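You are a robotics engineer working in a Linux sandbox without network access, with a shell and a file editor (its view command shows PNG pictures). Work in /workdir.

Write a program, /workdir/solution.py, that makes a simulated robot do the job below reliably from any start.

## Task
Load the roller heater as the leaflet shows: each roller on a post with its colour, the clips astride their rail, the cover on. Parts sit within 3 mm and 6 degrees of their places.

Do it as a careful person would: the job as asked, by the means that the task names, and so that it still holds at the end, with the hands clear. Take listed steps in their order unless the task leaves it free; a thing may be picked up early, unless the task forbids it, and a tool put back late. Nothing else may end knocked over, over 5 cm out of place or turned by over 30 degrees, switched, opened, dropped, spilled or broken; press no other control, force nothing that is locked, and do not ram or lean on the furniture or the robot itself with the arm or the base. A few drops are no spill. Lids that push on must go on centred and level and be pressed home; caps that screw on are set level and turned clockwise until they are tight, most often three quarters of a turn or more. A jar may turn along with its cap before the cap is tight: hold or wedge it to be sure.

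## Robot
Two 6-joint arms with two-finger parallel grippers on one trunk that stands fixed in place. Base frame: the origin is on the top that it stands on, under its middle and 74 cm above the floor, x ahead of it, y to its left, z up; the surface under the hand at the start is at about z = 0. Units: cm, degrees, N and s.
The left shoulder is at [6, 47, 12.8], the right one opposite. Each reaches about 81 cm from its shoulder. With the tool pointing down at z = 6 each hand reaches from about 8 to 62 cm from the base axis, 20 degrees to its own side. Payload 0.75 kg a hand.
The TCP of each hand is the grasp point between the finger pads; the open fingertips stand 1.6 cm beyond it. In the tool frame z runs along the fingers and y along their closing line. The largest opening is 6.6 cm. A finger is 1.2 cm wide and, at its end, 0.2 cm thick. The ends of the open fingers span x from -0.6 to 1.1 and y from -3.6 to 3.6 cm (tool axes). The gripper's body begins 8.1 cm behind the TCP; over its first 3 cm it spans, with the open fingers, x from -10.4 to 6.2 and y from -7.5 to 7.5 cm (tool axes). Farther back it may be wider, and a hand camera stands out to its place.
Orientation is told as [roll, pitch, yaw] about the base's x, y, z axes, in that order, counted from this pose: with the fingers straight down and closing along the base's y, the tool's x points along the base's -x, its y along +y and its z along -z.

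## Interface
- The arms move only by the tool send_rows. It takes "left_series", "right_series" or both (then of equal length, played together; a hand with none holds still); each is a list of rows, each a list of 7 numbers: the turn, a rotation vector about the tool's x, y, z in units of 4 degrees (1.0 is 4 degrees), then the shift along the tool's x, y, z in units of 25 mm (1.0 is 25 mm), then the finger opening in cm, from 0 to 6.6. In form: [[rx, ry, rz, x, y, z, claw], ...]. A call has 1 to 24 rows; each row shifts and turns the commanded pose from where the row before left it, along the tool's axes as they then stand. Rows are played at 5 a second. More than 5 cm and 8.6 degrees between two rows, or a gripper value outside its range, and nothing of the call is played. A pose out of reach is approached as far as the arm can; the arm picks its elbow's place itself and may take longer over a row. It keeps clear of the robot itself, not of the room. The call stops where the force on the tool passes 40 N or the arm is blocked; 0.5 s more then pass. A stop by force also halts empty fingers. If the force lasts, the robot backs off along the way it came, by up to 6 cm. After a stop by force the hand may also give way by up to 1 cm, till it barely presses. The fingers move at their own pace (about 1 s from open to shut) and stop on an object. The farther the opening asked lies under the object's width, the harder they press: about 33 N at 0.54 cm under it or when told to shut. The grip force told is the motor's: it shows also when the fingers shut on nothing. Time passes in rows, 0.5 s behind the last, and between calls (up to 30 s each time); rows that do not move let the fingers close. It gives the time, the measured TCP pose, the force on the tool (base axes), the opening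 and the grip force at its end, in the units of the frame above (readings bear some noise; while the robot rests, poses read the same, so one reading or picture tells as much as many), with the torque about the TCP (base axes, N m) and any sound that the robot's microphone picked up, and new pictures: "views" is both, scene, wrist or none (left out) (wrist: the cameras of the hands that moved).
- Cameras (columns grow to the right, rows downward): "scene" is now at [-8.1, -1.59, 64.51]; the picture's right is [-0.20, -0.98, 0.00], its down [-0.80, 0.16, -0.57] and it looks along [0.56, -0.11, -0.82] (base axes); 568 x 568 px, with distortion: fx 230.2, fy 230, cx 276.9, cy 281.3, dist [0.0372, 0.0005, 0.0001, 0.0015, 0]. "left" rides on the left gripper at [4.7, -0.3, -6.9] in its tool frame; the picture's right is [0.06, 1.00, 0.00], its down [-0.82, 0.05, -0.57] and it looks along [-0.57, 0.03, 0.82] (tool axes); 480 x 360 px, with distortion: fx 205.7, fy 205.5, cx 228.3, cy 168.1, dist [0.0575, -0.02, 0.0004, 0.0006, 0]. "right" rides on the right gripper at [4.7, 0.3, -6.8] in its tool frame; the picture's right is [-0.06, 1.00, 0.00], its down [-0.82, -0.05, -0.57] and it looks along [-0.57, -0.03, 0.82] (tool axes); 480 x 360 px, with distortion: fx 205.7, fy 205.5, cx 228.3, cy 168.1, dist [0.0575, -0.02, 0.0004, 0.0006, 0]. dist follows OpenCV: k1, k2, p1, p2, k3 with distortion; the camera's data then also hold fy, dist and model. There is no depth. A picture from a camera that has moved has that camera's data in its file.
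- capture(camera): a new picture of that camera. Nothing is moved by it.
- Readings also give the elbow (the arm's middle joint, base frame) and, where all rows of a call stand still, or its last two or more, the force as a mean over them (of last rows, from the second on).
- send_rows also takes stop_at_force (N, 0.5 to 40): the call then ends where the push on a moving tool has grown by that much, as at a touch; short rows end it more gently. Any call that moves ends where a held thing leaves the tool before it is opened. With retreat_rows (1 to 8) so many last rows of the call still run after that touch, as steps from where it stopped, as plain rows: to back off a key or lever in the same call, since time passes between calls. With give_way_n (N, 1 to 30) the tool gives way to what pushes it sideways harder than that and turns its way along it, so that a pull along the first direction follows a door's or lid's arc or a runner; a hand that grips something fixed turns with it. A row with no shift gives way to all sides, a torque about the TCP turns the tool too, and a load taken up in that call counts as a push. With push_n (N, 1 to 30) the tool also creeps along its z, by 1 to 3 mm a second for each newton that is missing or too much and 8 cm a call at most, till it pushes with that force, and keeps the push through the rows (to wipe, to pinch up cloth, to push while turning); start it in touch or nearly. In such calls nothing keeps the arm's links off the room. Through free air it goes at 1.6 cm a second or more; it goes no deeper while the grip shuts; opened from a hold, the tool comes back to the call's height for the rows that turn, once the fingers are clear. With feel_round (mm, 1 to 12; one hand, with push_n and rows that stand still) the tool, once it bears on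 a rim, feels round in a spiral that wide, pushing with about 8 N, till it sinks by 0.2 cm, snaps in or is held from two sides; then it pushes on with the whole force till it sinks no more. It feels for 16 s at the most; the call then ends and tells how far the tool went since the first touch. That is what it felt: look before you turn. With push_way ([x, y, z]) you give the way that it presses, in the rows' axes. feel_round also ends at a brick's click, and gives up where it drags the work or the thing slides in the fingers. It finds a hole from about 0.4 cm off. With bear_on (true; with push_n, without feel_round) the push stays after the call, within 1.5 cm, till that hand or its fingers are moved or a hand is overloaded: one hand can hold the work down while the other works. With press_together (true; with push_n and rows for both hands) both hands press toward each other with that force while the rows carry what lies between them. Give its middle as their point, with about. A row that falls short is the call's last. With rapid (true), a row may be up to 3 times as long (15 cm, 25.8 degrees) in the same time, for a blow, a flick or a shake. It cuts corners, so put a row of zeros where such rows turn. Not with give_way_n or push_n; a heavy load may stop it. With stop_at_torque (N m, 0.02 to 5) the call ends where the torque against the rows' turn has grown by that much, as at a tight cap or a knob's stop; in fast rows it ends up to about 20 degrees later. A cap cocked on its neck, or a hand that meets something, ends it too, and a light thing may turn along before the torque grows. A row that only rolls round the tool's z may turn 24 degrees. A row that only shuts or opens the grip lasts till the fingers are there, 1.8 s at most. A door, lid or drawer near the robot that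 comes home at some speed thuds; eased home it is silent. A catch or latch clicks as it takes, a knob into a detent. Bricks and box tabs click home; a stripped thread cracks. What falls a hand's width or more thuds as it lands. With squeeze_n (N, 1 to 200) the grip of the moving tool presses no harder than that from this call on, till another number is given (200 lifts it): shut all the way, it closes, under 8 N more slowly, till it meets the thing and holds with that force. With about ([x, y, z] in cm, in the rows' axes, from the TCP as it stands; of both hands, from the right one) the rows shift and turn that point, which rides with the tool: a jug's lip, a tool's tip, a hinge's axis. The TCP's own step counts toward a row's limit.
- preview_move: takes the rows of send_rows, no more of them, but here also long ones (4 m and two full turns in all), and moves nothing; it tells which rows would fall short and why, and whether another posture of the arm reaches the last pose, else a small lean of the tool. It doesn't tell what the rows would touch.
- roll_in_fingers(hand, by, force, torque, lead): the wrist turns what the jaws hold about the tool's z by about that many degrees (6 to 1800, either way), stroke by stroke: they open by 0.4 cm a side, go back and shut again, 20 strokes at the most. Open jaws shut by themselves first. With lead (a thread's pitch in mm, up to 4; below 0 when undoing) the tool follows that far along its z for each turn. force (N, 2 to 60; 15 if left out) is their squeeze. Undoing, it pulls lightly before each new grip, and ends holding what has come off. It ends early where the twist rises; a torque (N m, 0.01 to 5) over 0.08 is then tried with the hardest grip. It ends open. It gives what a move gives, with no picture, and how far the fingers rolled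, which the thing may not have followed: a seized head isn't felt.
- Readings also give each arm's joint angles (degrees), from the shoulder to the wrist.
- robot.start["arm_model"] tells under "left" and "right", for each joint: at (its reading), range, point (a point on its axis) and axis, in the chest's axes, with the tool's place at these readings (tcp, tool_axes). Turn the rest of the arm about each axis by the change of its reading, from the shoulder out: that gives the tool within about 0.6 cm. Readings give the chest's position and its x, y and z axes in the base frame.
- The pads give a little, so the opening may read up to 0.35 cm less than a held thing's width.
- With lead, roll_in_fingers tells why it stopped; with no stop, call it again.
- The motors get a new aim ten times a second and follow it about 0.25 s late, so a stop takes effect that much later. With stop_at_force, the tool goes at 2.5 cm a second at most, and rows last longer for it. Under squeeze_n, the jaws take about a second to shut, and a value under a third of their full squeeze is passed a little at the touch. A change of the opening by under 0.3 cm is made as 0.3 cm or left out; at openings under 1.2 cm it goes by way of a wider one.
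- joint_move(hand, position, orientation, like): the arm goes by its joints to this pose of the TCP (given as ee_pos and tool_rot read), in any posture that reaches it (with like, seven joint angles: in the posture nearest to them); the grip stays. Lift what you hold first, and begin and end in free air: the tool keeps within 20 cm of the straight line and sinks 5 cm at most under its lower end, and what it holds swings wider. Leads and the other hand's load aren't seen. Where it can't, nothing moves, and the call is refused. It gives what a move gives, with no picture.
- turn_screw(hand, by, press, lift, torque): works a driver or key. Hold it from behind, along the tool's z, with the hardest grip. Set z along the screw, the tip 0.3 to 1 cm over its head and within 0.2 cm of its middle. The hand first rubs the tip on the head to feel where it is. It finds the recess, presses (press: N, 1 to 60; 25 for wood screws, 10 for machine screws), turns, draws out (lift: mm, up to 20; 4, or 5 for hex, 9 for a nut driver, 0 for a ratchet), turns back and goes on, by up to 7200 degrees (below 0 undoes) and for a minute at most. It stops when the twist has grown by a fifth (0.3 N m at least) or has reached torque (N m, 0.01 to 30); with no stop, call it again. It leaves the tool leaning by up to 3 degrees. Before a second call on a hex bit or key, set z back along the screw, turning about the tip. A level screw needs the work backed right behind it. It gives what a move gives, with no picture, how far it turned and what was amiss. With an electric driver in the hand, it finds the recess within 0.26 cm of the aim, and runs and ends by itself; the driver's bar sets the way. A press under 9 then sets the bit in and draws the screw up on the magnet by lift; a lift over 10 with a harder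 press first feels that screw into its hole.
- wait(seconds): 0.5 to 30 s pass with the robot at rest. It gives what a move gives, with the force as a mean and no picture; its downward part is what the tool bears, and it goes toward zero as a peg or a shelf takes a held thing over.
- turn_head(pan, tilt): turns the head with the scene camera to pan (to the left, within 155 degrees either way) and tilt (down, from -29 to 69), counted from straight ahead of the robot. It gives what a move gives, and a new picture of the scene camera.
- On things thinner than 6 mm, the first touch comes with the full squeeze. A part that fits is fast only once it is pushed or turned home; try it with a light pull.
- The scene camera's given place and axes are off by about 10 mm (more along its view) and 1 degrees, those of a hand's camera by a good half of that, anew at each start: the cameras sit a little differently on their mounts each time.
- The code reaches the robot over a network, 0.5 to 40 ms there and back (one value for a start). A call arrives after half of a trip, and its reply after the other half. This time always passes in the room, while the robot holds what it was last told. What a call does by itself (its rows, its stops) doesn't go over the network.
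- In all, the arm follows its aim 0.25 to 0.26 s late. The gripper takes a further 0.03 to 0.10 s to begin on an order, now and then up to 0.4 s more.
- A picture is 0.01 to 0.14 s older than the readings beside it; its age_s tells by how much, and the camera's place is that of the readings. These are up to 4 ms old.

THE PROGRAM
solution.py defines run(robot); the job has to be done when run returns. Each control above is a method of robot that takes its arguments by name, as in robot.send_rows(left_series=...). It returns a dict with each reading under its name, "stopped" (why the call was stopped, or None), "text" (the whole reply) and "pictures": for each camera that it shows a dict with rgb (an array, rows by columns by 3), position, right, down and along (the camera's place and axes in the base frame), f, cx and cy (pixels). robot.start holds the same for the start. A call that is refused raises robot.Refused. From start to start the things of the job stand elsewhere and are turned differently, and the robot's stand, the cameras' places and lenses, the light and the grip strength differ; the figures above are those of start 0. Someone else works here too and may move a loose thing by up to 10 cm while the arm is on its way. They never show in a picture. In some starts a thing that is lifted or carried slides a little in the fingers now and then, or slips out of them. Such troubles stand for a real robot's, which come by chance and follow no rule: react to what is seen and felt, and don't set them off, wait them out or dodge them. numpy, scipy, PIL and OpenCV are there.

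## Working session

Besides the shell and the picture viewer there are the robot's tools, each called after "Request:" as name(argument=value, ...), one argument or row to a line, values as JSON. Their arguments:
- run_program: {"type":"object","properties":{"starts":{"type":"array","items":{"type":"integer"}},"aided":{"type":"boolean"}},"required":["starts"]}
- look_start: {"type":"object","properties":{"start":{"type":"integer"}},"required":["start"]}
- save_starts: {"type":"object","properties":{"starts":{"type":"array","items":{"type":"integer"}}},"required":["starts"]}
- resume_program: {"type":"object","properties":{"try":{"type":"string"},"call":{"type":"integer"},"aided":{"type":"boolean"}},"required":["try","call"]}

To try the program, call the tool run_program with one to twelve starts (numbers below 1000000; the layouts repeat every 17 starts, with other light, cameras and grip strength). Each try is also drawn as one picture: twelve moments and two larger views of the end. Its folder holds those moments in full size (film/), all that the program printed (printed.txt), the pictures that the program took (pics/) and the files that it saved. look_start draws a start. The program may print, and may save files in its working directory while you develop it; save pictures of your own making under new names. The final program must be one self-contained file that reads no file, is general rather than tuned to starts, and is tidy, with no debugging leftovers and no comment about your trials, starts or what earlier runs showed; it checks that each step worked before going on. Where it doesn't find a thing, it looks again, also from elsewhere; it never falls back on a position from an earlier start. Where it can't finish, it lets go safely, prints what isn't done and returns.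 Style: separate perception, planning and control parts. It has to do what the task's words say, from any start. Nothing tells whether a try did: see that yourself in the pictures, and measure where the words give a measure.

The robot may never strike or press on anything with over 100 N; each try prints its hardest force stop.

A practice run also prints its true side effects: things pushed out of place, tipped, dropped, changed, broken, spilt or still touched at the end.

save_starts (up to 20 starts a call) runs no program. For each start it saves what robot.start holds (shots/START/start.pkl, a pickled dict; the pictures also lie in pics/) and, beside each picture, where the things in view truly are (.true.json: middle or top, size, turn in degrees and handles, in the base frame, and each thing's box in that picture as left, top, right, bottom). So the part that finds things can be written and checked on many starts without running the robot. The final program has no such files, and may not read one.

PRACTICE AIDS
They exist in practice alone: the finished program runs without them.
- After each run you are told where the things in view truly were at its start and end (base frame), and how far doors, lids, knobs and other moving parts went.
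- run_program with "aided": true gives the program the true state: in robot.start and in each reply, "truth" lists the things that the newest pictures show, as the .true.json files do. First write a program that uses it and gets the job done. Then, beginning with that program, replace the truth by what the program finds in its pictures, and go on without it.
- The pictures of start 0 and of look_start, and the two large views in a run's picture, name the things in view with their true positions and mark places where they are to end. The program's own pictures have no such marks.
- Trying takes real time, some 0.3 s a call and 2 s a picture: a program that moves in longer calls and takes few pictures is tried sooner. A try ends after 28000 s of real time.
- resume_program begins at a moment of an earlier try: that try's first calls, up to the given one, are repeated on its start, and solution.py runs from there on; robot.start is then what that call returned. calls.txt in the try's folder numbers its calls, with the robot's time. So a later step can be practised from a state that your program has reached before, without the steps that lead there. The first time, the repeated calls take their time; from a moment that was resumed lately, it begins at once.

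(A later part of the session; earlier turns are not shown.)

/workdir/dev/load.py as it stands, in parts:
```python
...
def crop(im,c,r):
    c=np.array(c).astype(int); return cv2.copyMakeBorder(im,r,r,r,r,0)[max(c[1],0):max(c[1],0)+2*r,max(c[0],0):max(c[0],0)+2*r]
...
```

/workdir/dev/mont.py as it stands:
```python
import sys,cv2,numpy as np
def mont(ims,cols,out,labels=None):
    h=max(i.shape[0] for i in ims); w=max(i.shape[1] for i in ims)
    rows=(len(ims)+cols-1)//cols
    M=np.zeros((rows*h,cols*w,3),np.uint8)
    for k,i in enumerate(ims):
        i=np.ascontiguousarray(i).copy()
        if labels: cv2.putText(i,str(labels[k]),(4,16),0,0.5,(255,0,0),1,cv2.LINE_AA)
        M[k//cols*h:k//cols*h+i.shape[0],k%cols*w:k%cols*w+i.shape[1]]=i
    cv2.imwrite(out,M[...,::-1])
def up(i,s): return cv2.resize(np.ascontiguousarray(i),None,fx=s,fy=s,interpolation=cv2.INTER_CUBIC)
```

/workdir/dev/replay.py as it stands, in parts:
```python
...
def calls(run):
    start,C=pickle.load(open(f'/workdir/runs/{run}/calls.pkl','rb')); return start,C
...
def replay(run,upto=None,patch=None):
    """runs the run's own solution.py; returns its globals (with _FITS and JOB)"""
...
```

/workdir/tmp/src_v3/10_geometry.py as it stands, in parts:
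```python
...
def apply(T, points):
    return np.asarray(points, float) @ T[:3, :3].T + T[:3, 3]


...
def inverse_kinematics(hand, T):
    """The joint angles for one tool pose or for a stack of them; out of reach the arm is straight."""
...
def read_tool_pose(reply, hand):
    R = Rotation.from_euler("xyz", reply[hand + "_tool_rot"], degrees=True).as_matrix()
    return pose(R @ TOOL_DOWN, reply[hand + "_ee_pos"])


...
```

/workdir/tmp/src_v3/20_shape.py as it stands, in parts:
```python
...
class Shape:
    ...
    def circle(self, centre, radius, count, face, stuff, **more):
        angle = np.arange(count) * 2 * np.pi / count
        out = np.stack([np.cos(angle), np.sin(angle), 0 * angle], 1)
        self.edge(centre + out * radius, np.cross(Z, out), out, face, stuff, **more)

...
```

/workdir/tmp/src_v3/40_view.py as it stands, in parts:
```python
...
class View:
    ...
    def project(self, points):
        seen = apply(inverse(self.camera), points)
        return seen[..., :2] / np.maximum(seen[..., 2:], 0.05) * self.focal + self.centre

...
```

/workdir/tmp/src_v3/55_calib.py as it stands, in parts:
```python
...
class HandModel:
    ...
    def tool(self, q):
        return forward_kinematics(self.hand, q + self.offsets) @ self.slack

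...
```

View /workdir/tmp/b.png

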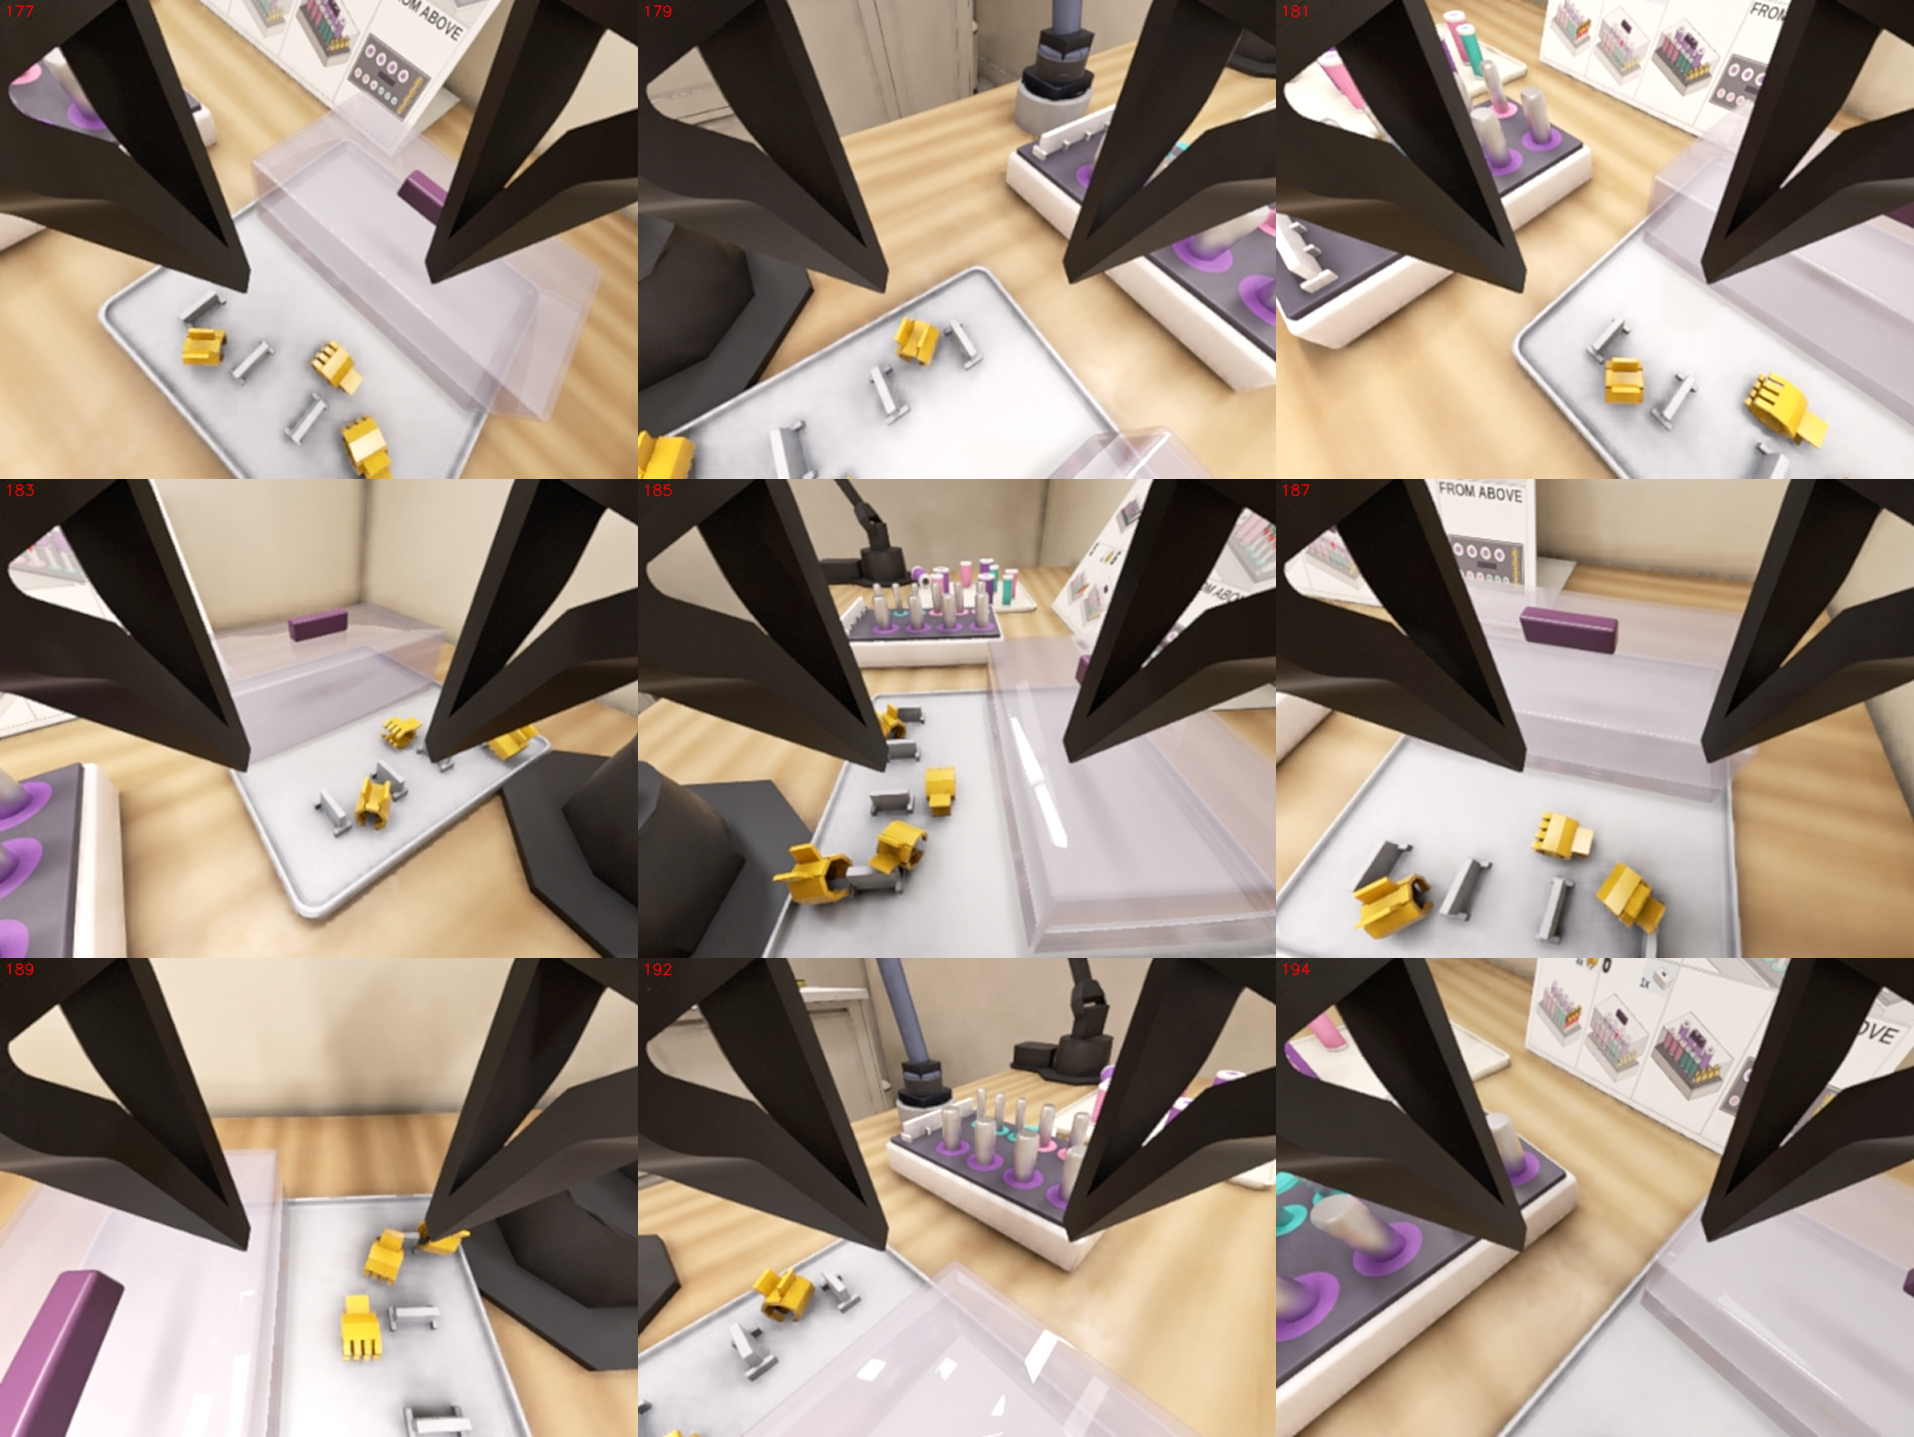

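View /workdir/tmp/a.png

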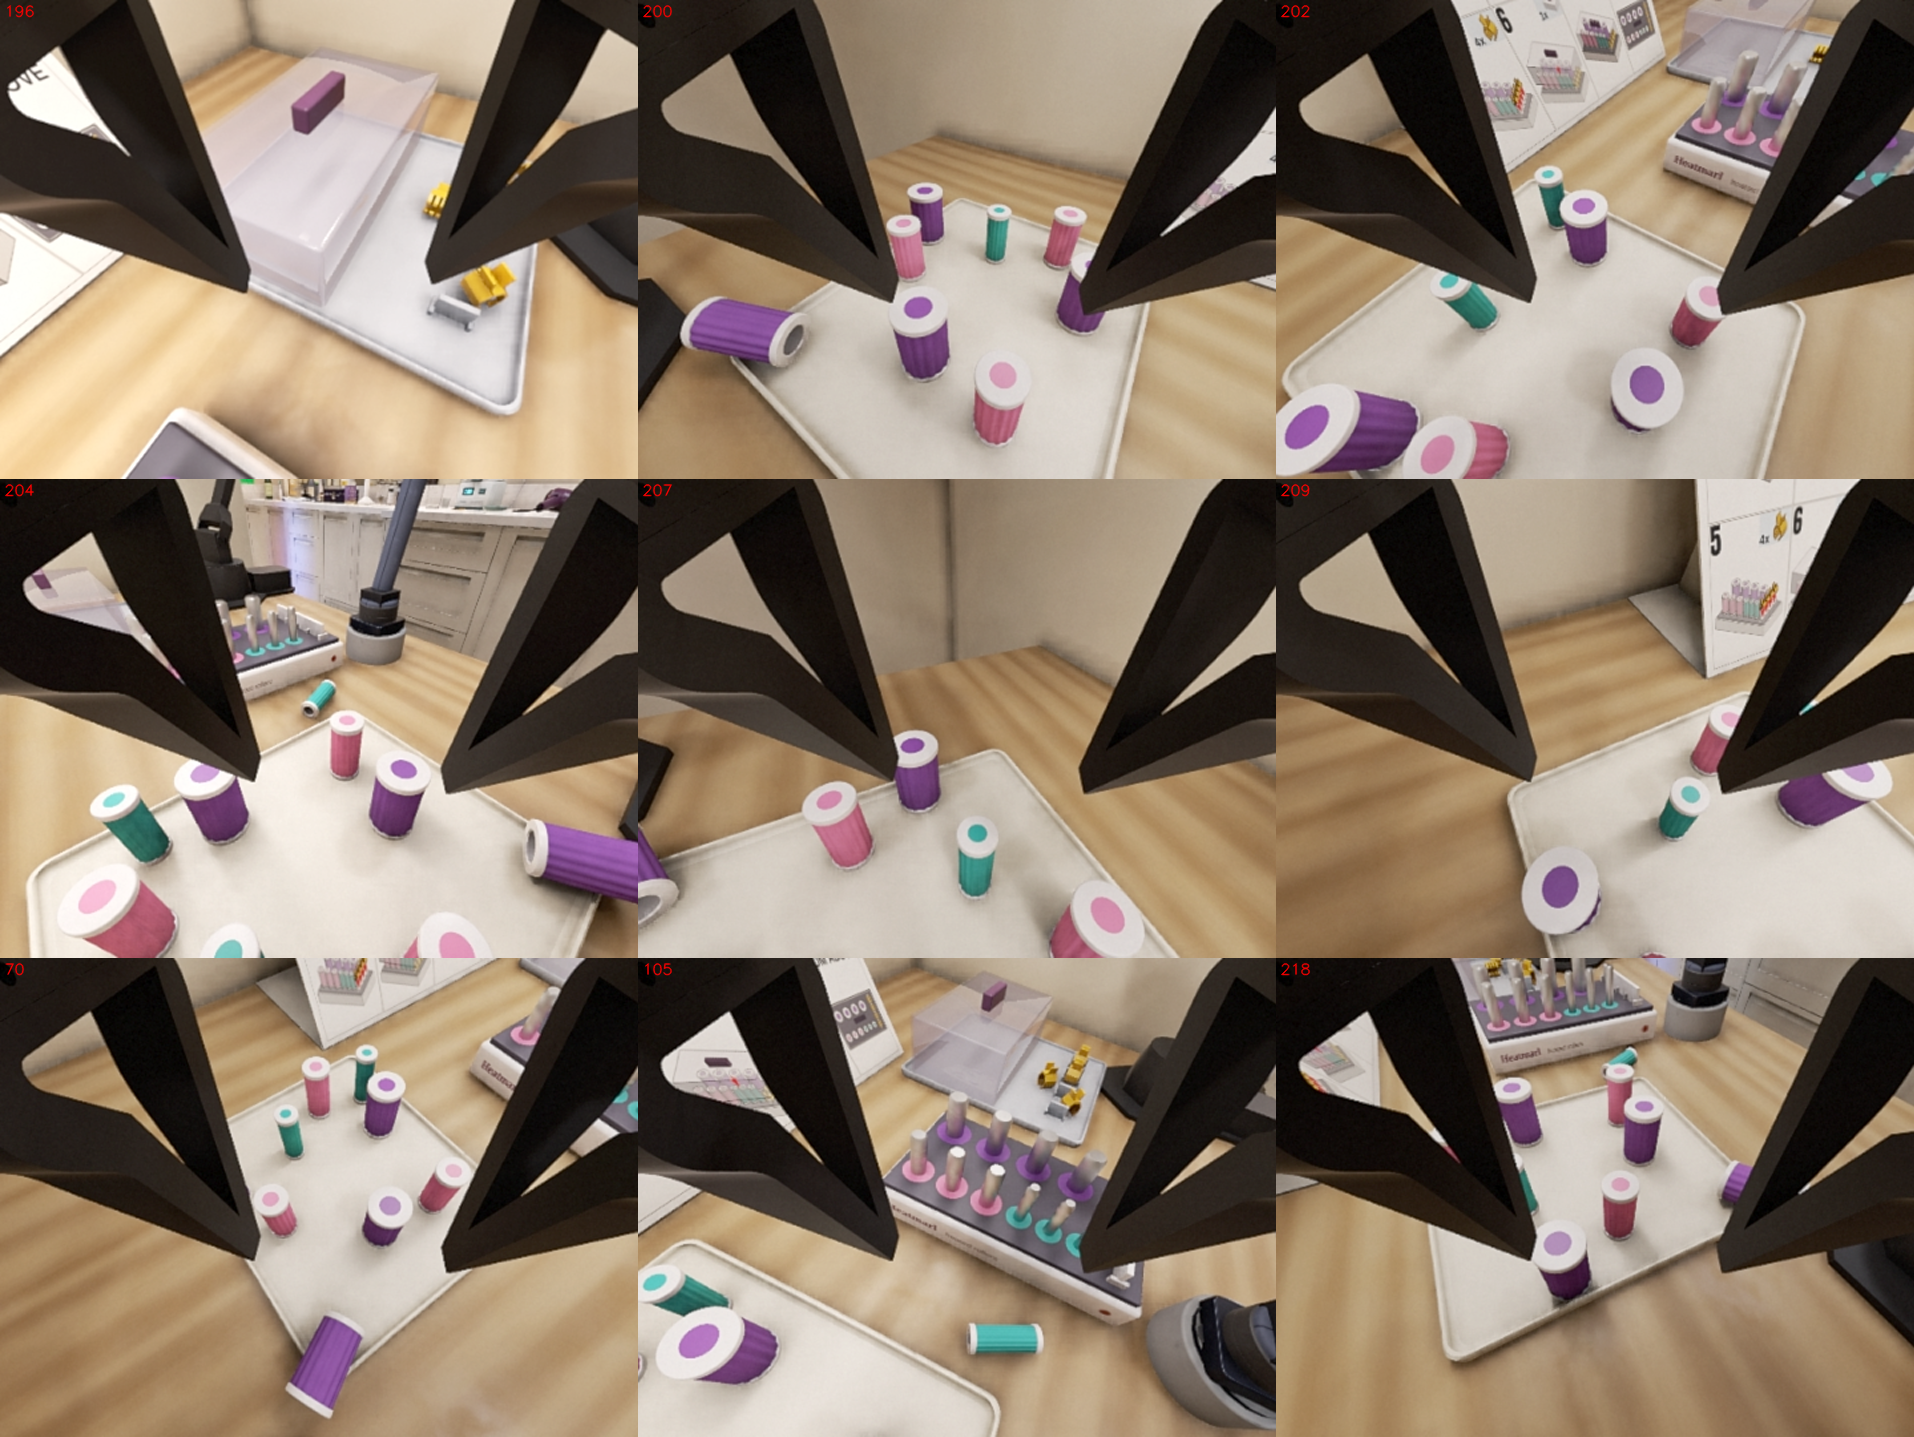

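```bash
cd /workdir && cat > tmp/h2.py <<'E'
import sys; sys.path.insert(0,'dev')
from load import *
import replay
G=replay.replay('016_start35'); st,C=replay.calls('016_start35'); job=G['JOB']; ims=[]
for k in (49,51):
    v=G['_VIEWS'][k][0]; q=inverse_kinematics('right',read_tool_pose(C[k-1][2],'right')); T=job.models['right'].tool(q); S=4
    im=cv2.resize((255*(v.rgb/255)**.45).astype(np.uint8),None,fx=S,fy=S,interpolation=cv2.INTER_CUBIC)
    im=np.ascontiguousarray(im[::-1,::-1]); H,W=im.shape[:2]
    def px(p): a=(v.project(apply(T,p))+.5)*S; return (int(W-a[0]),int(H-a[1]))
    ax=X if k==49 else Y
    for a in range(-12,13,2):
        for z in range(-20,3,2): cv2.circle(im,px(a*ax+z*Z),4 if a%10==0 and z%10==0 else 2,(255,0,0) if a<0 else (0,160,0),-1)
    ims.append(crop(im,px([0,0,-8]),470))
mont(ims,2,'tmp/a.png',[49,51])
pickle.dump(dict(views={k:(v.rgb.astype(np.float16),v.blind>0,v.camera,v.focal,v.centre) for k,(v,*_) in G['_VIEWS'].items() if k in (70,87,105,123,141,159) or k>176},heater=job.table.heater),open('tmp/v016.pkl','wb'))
E
python3 tmp/h2.py
```

```text
(no output)
```

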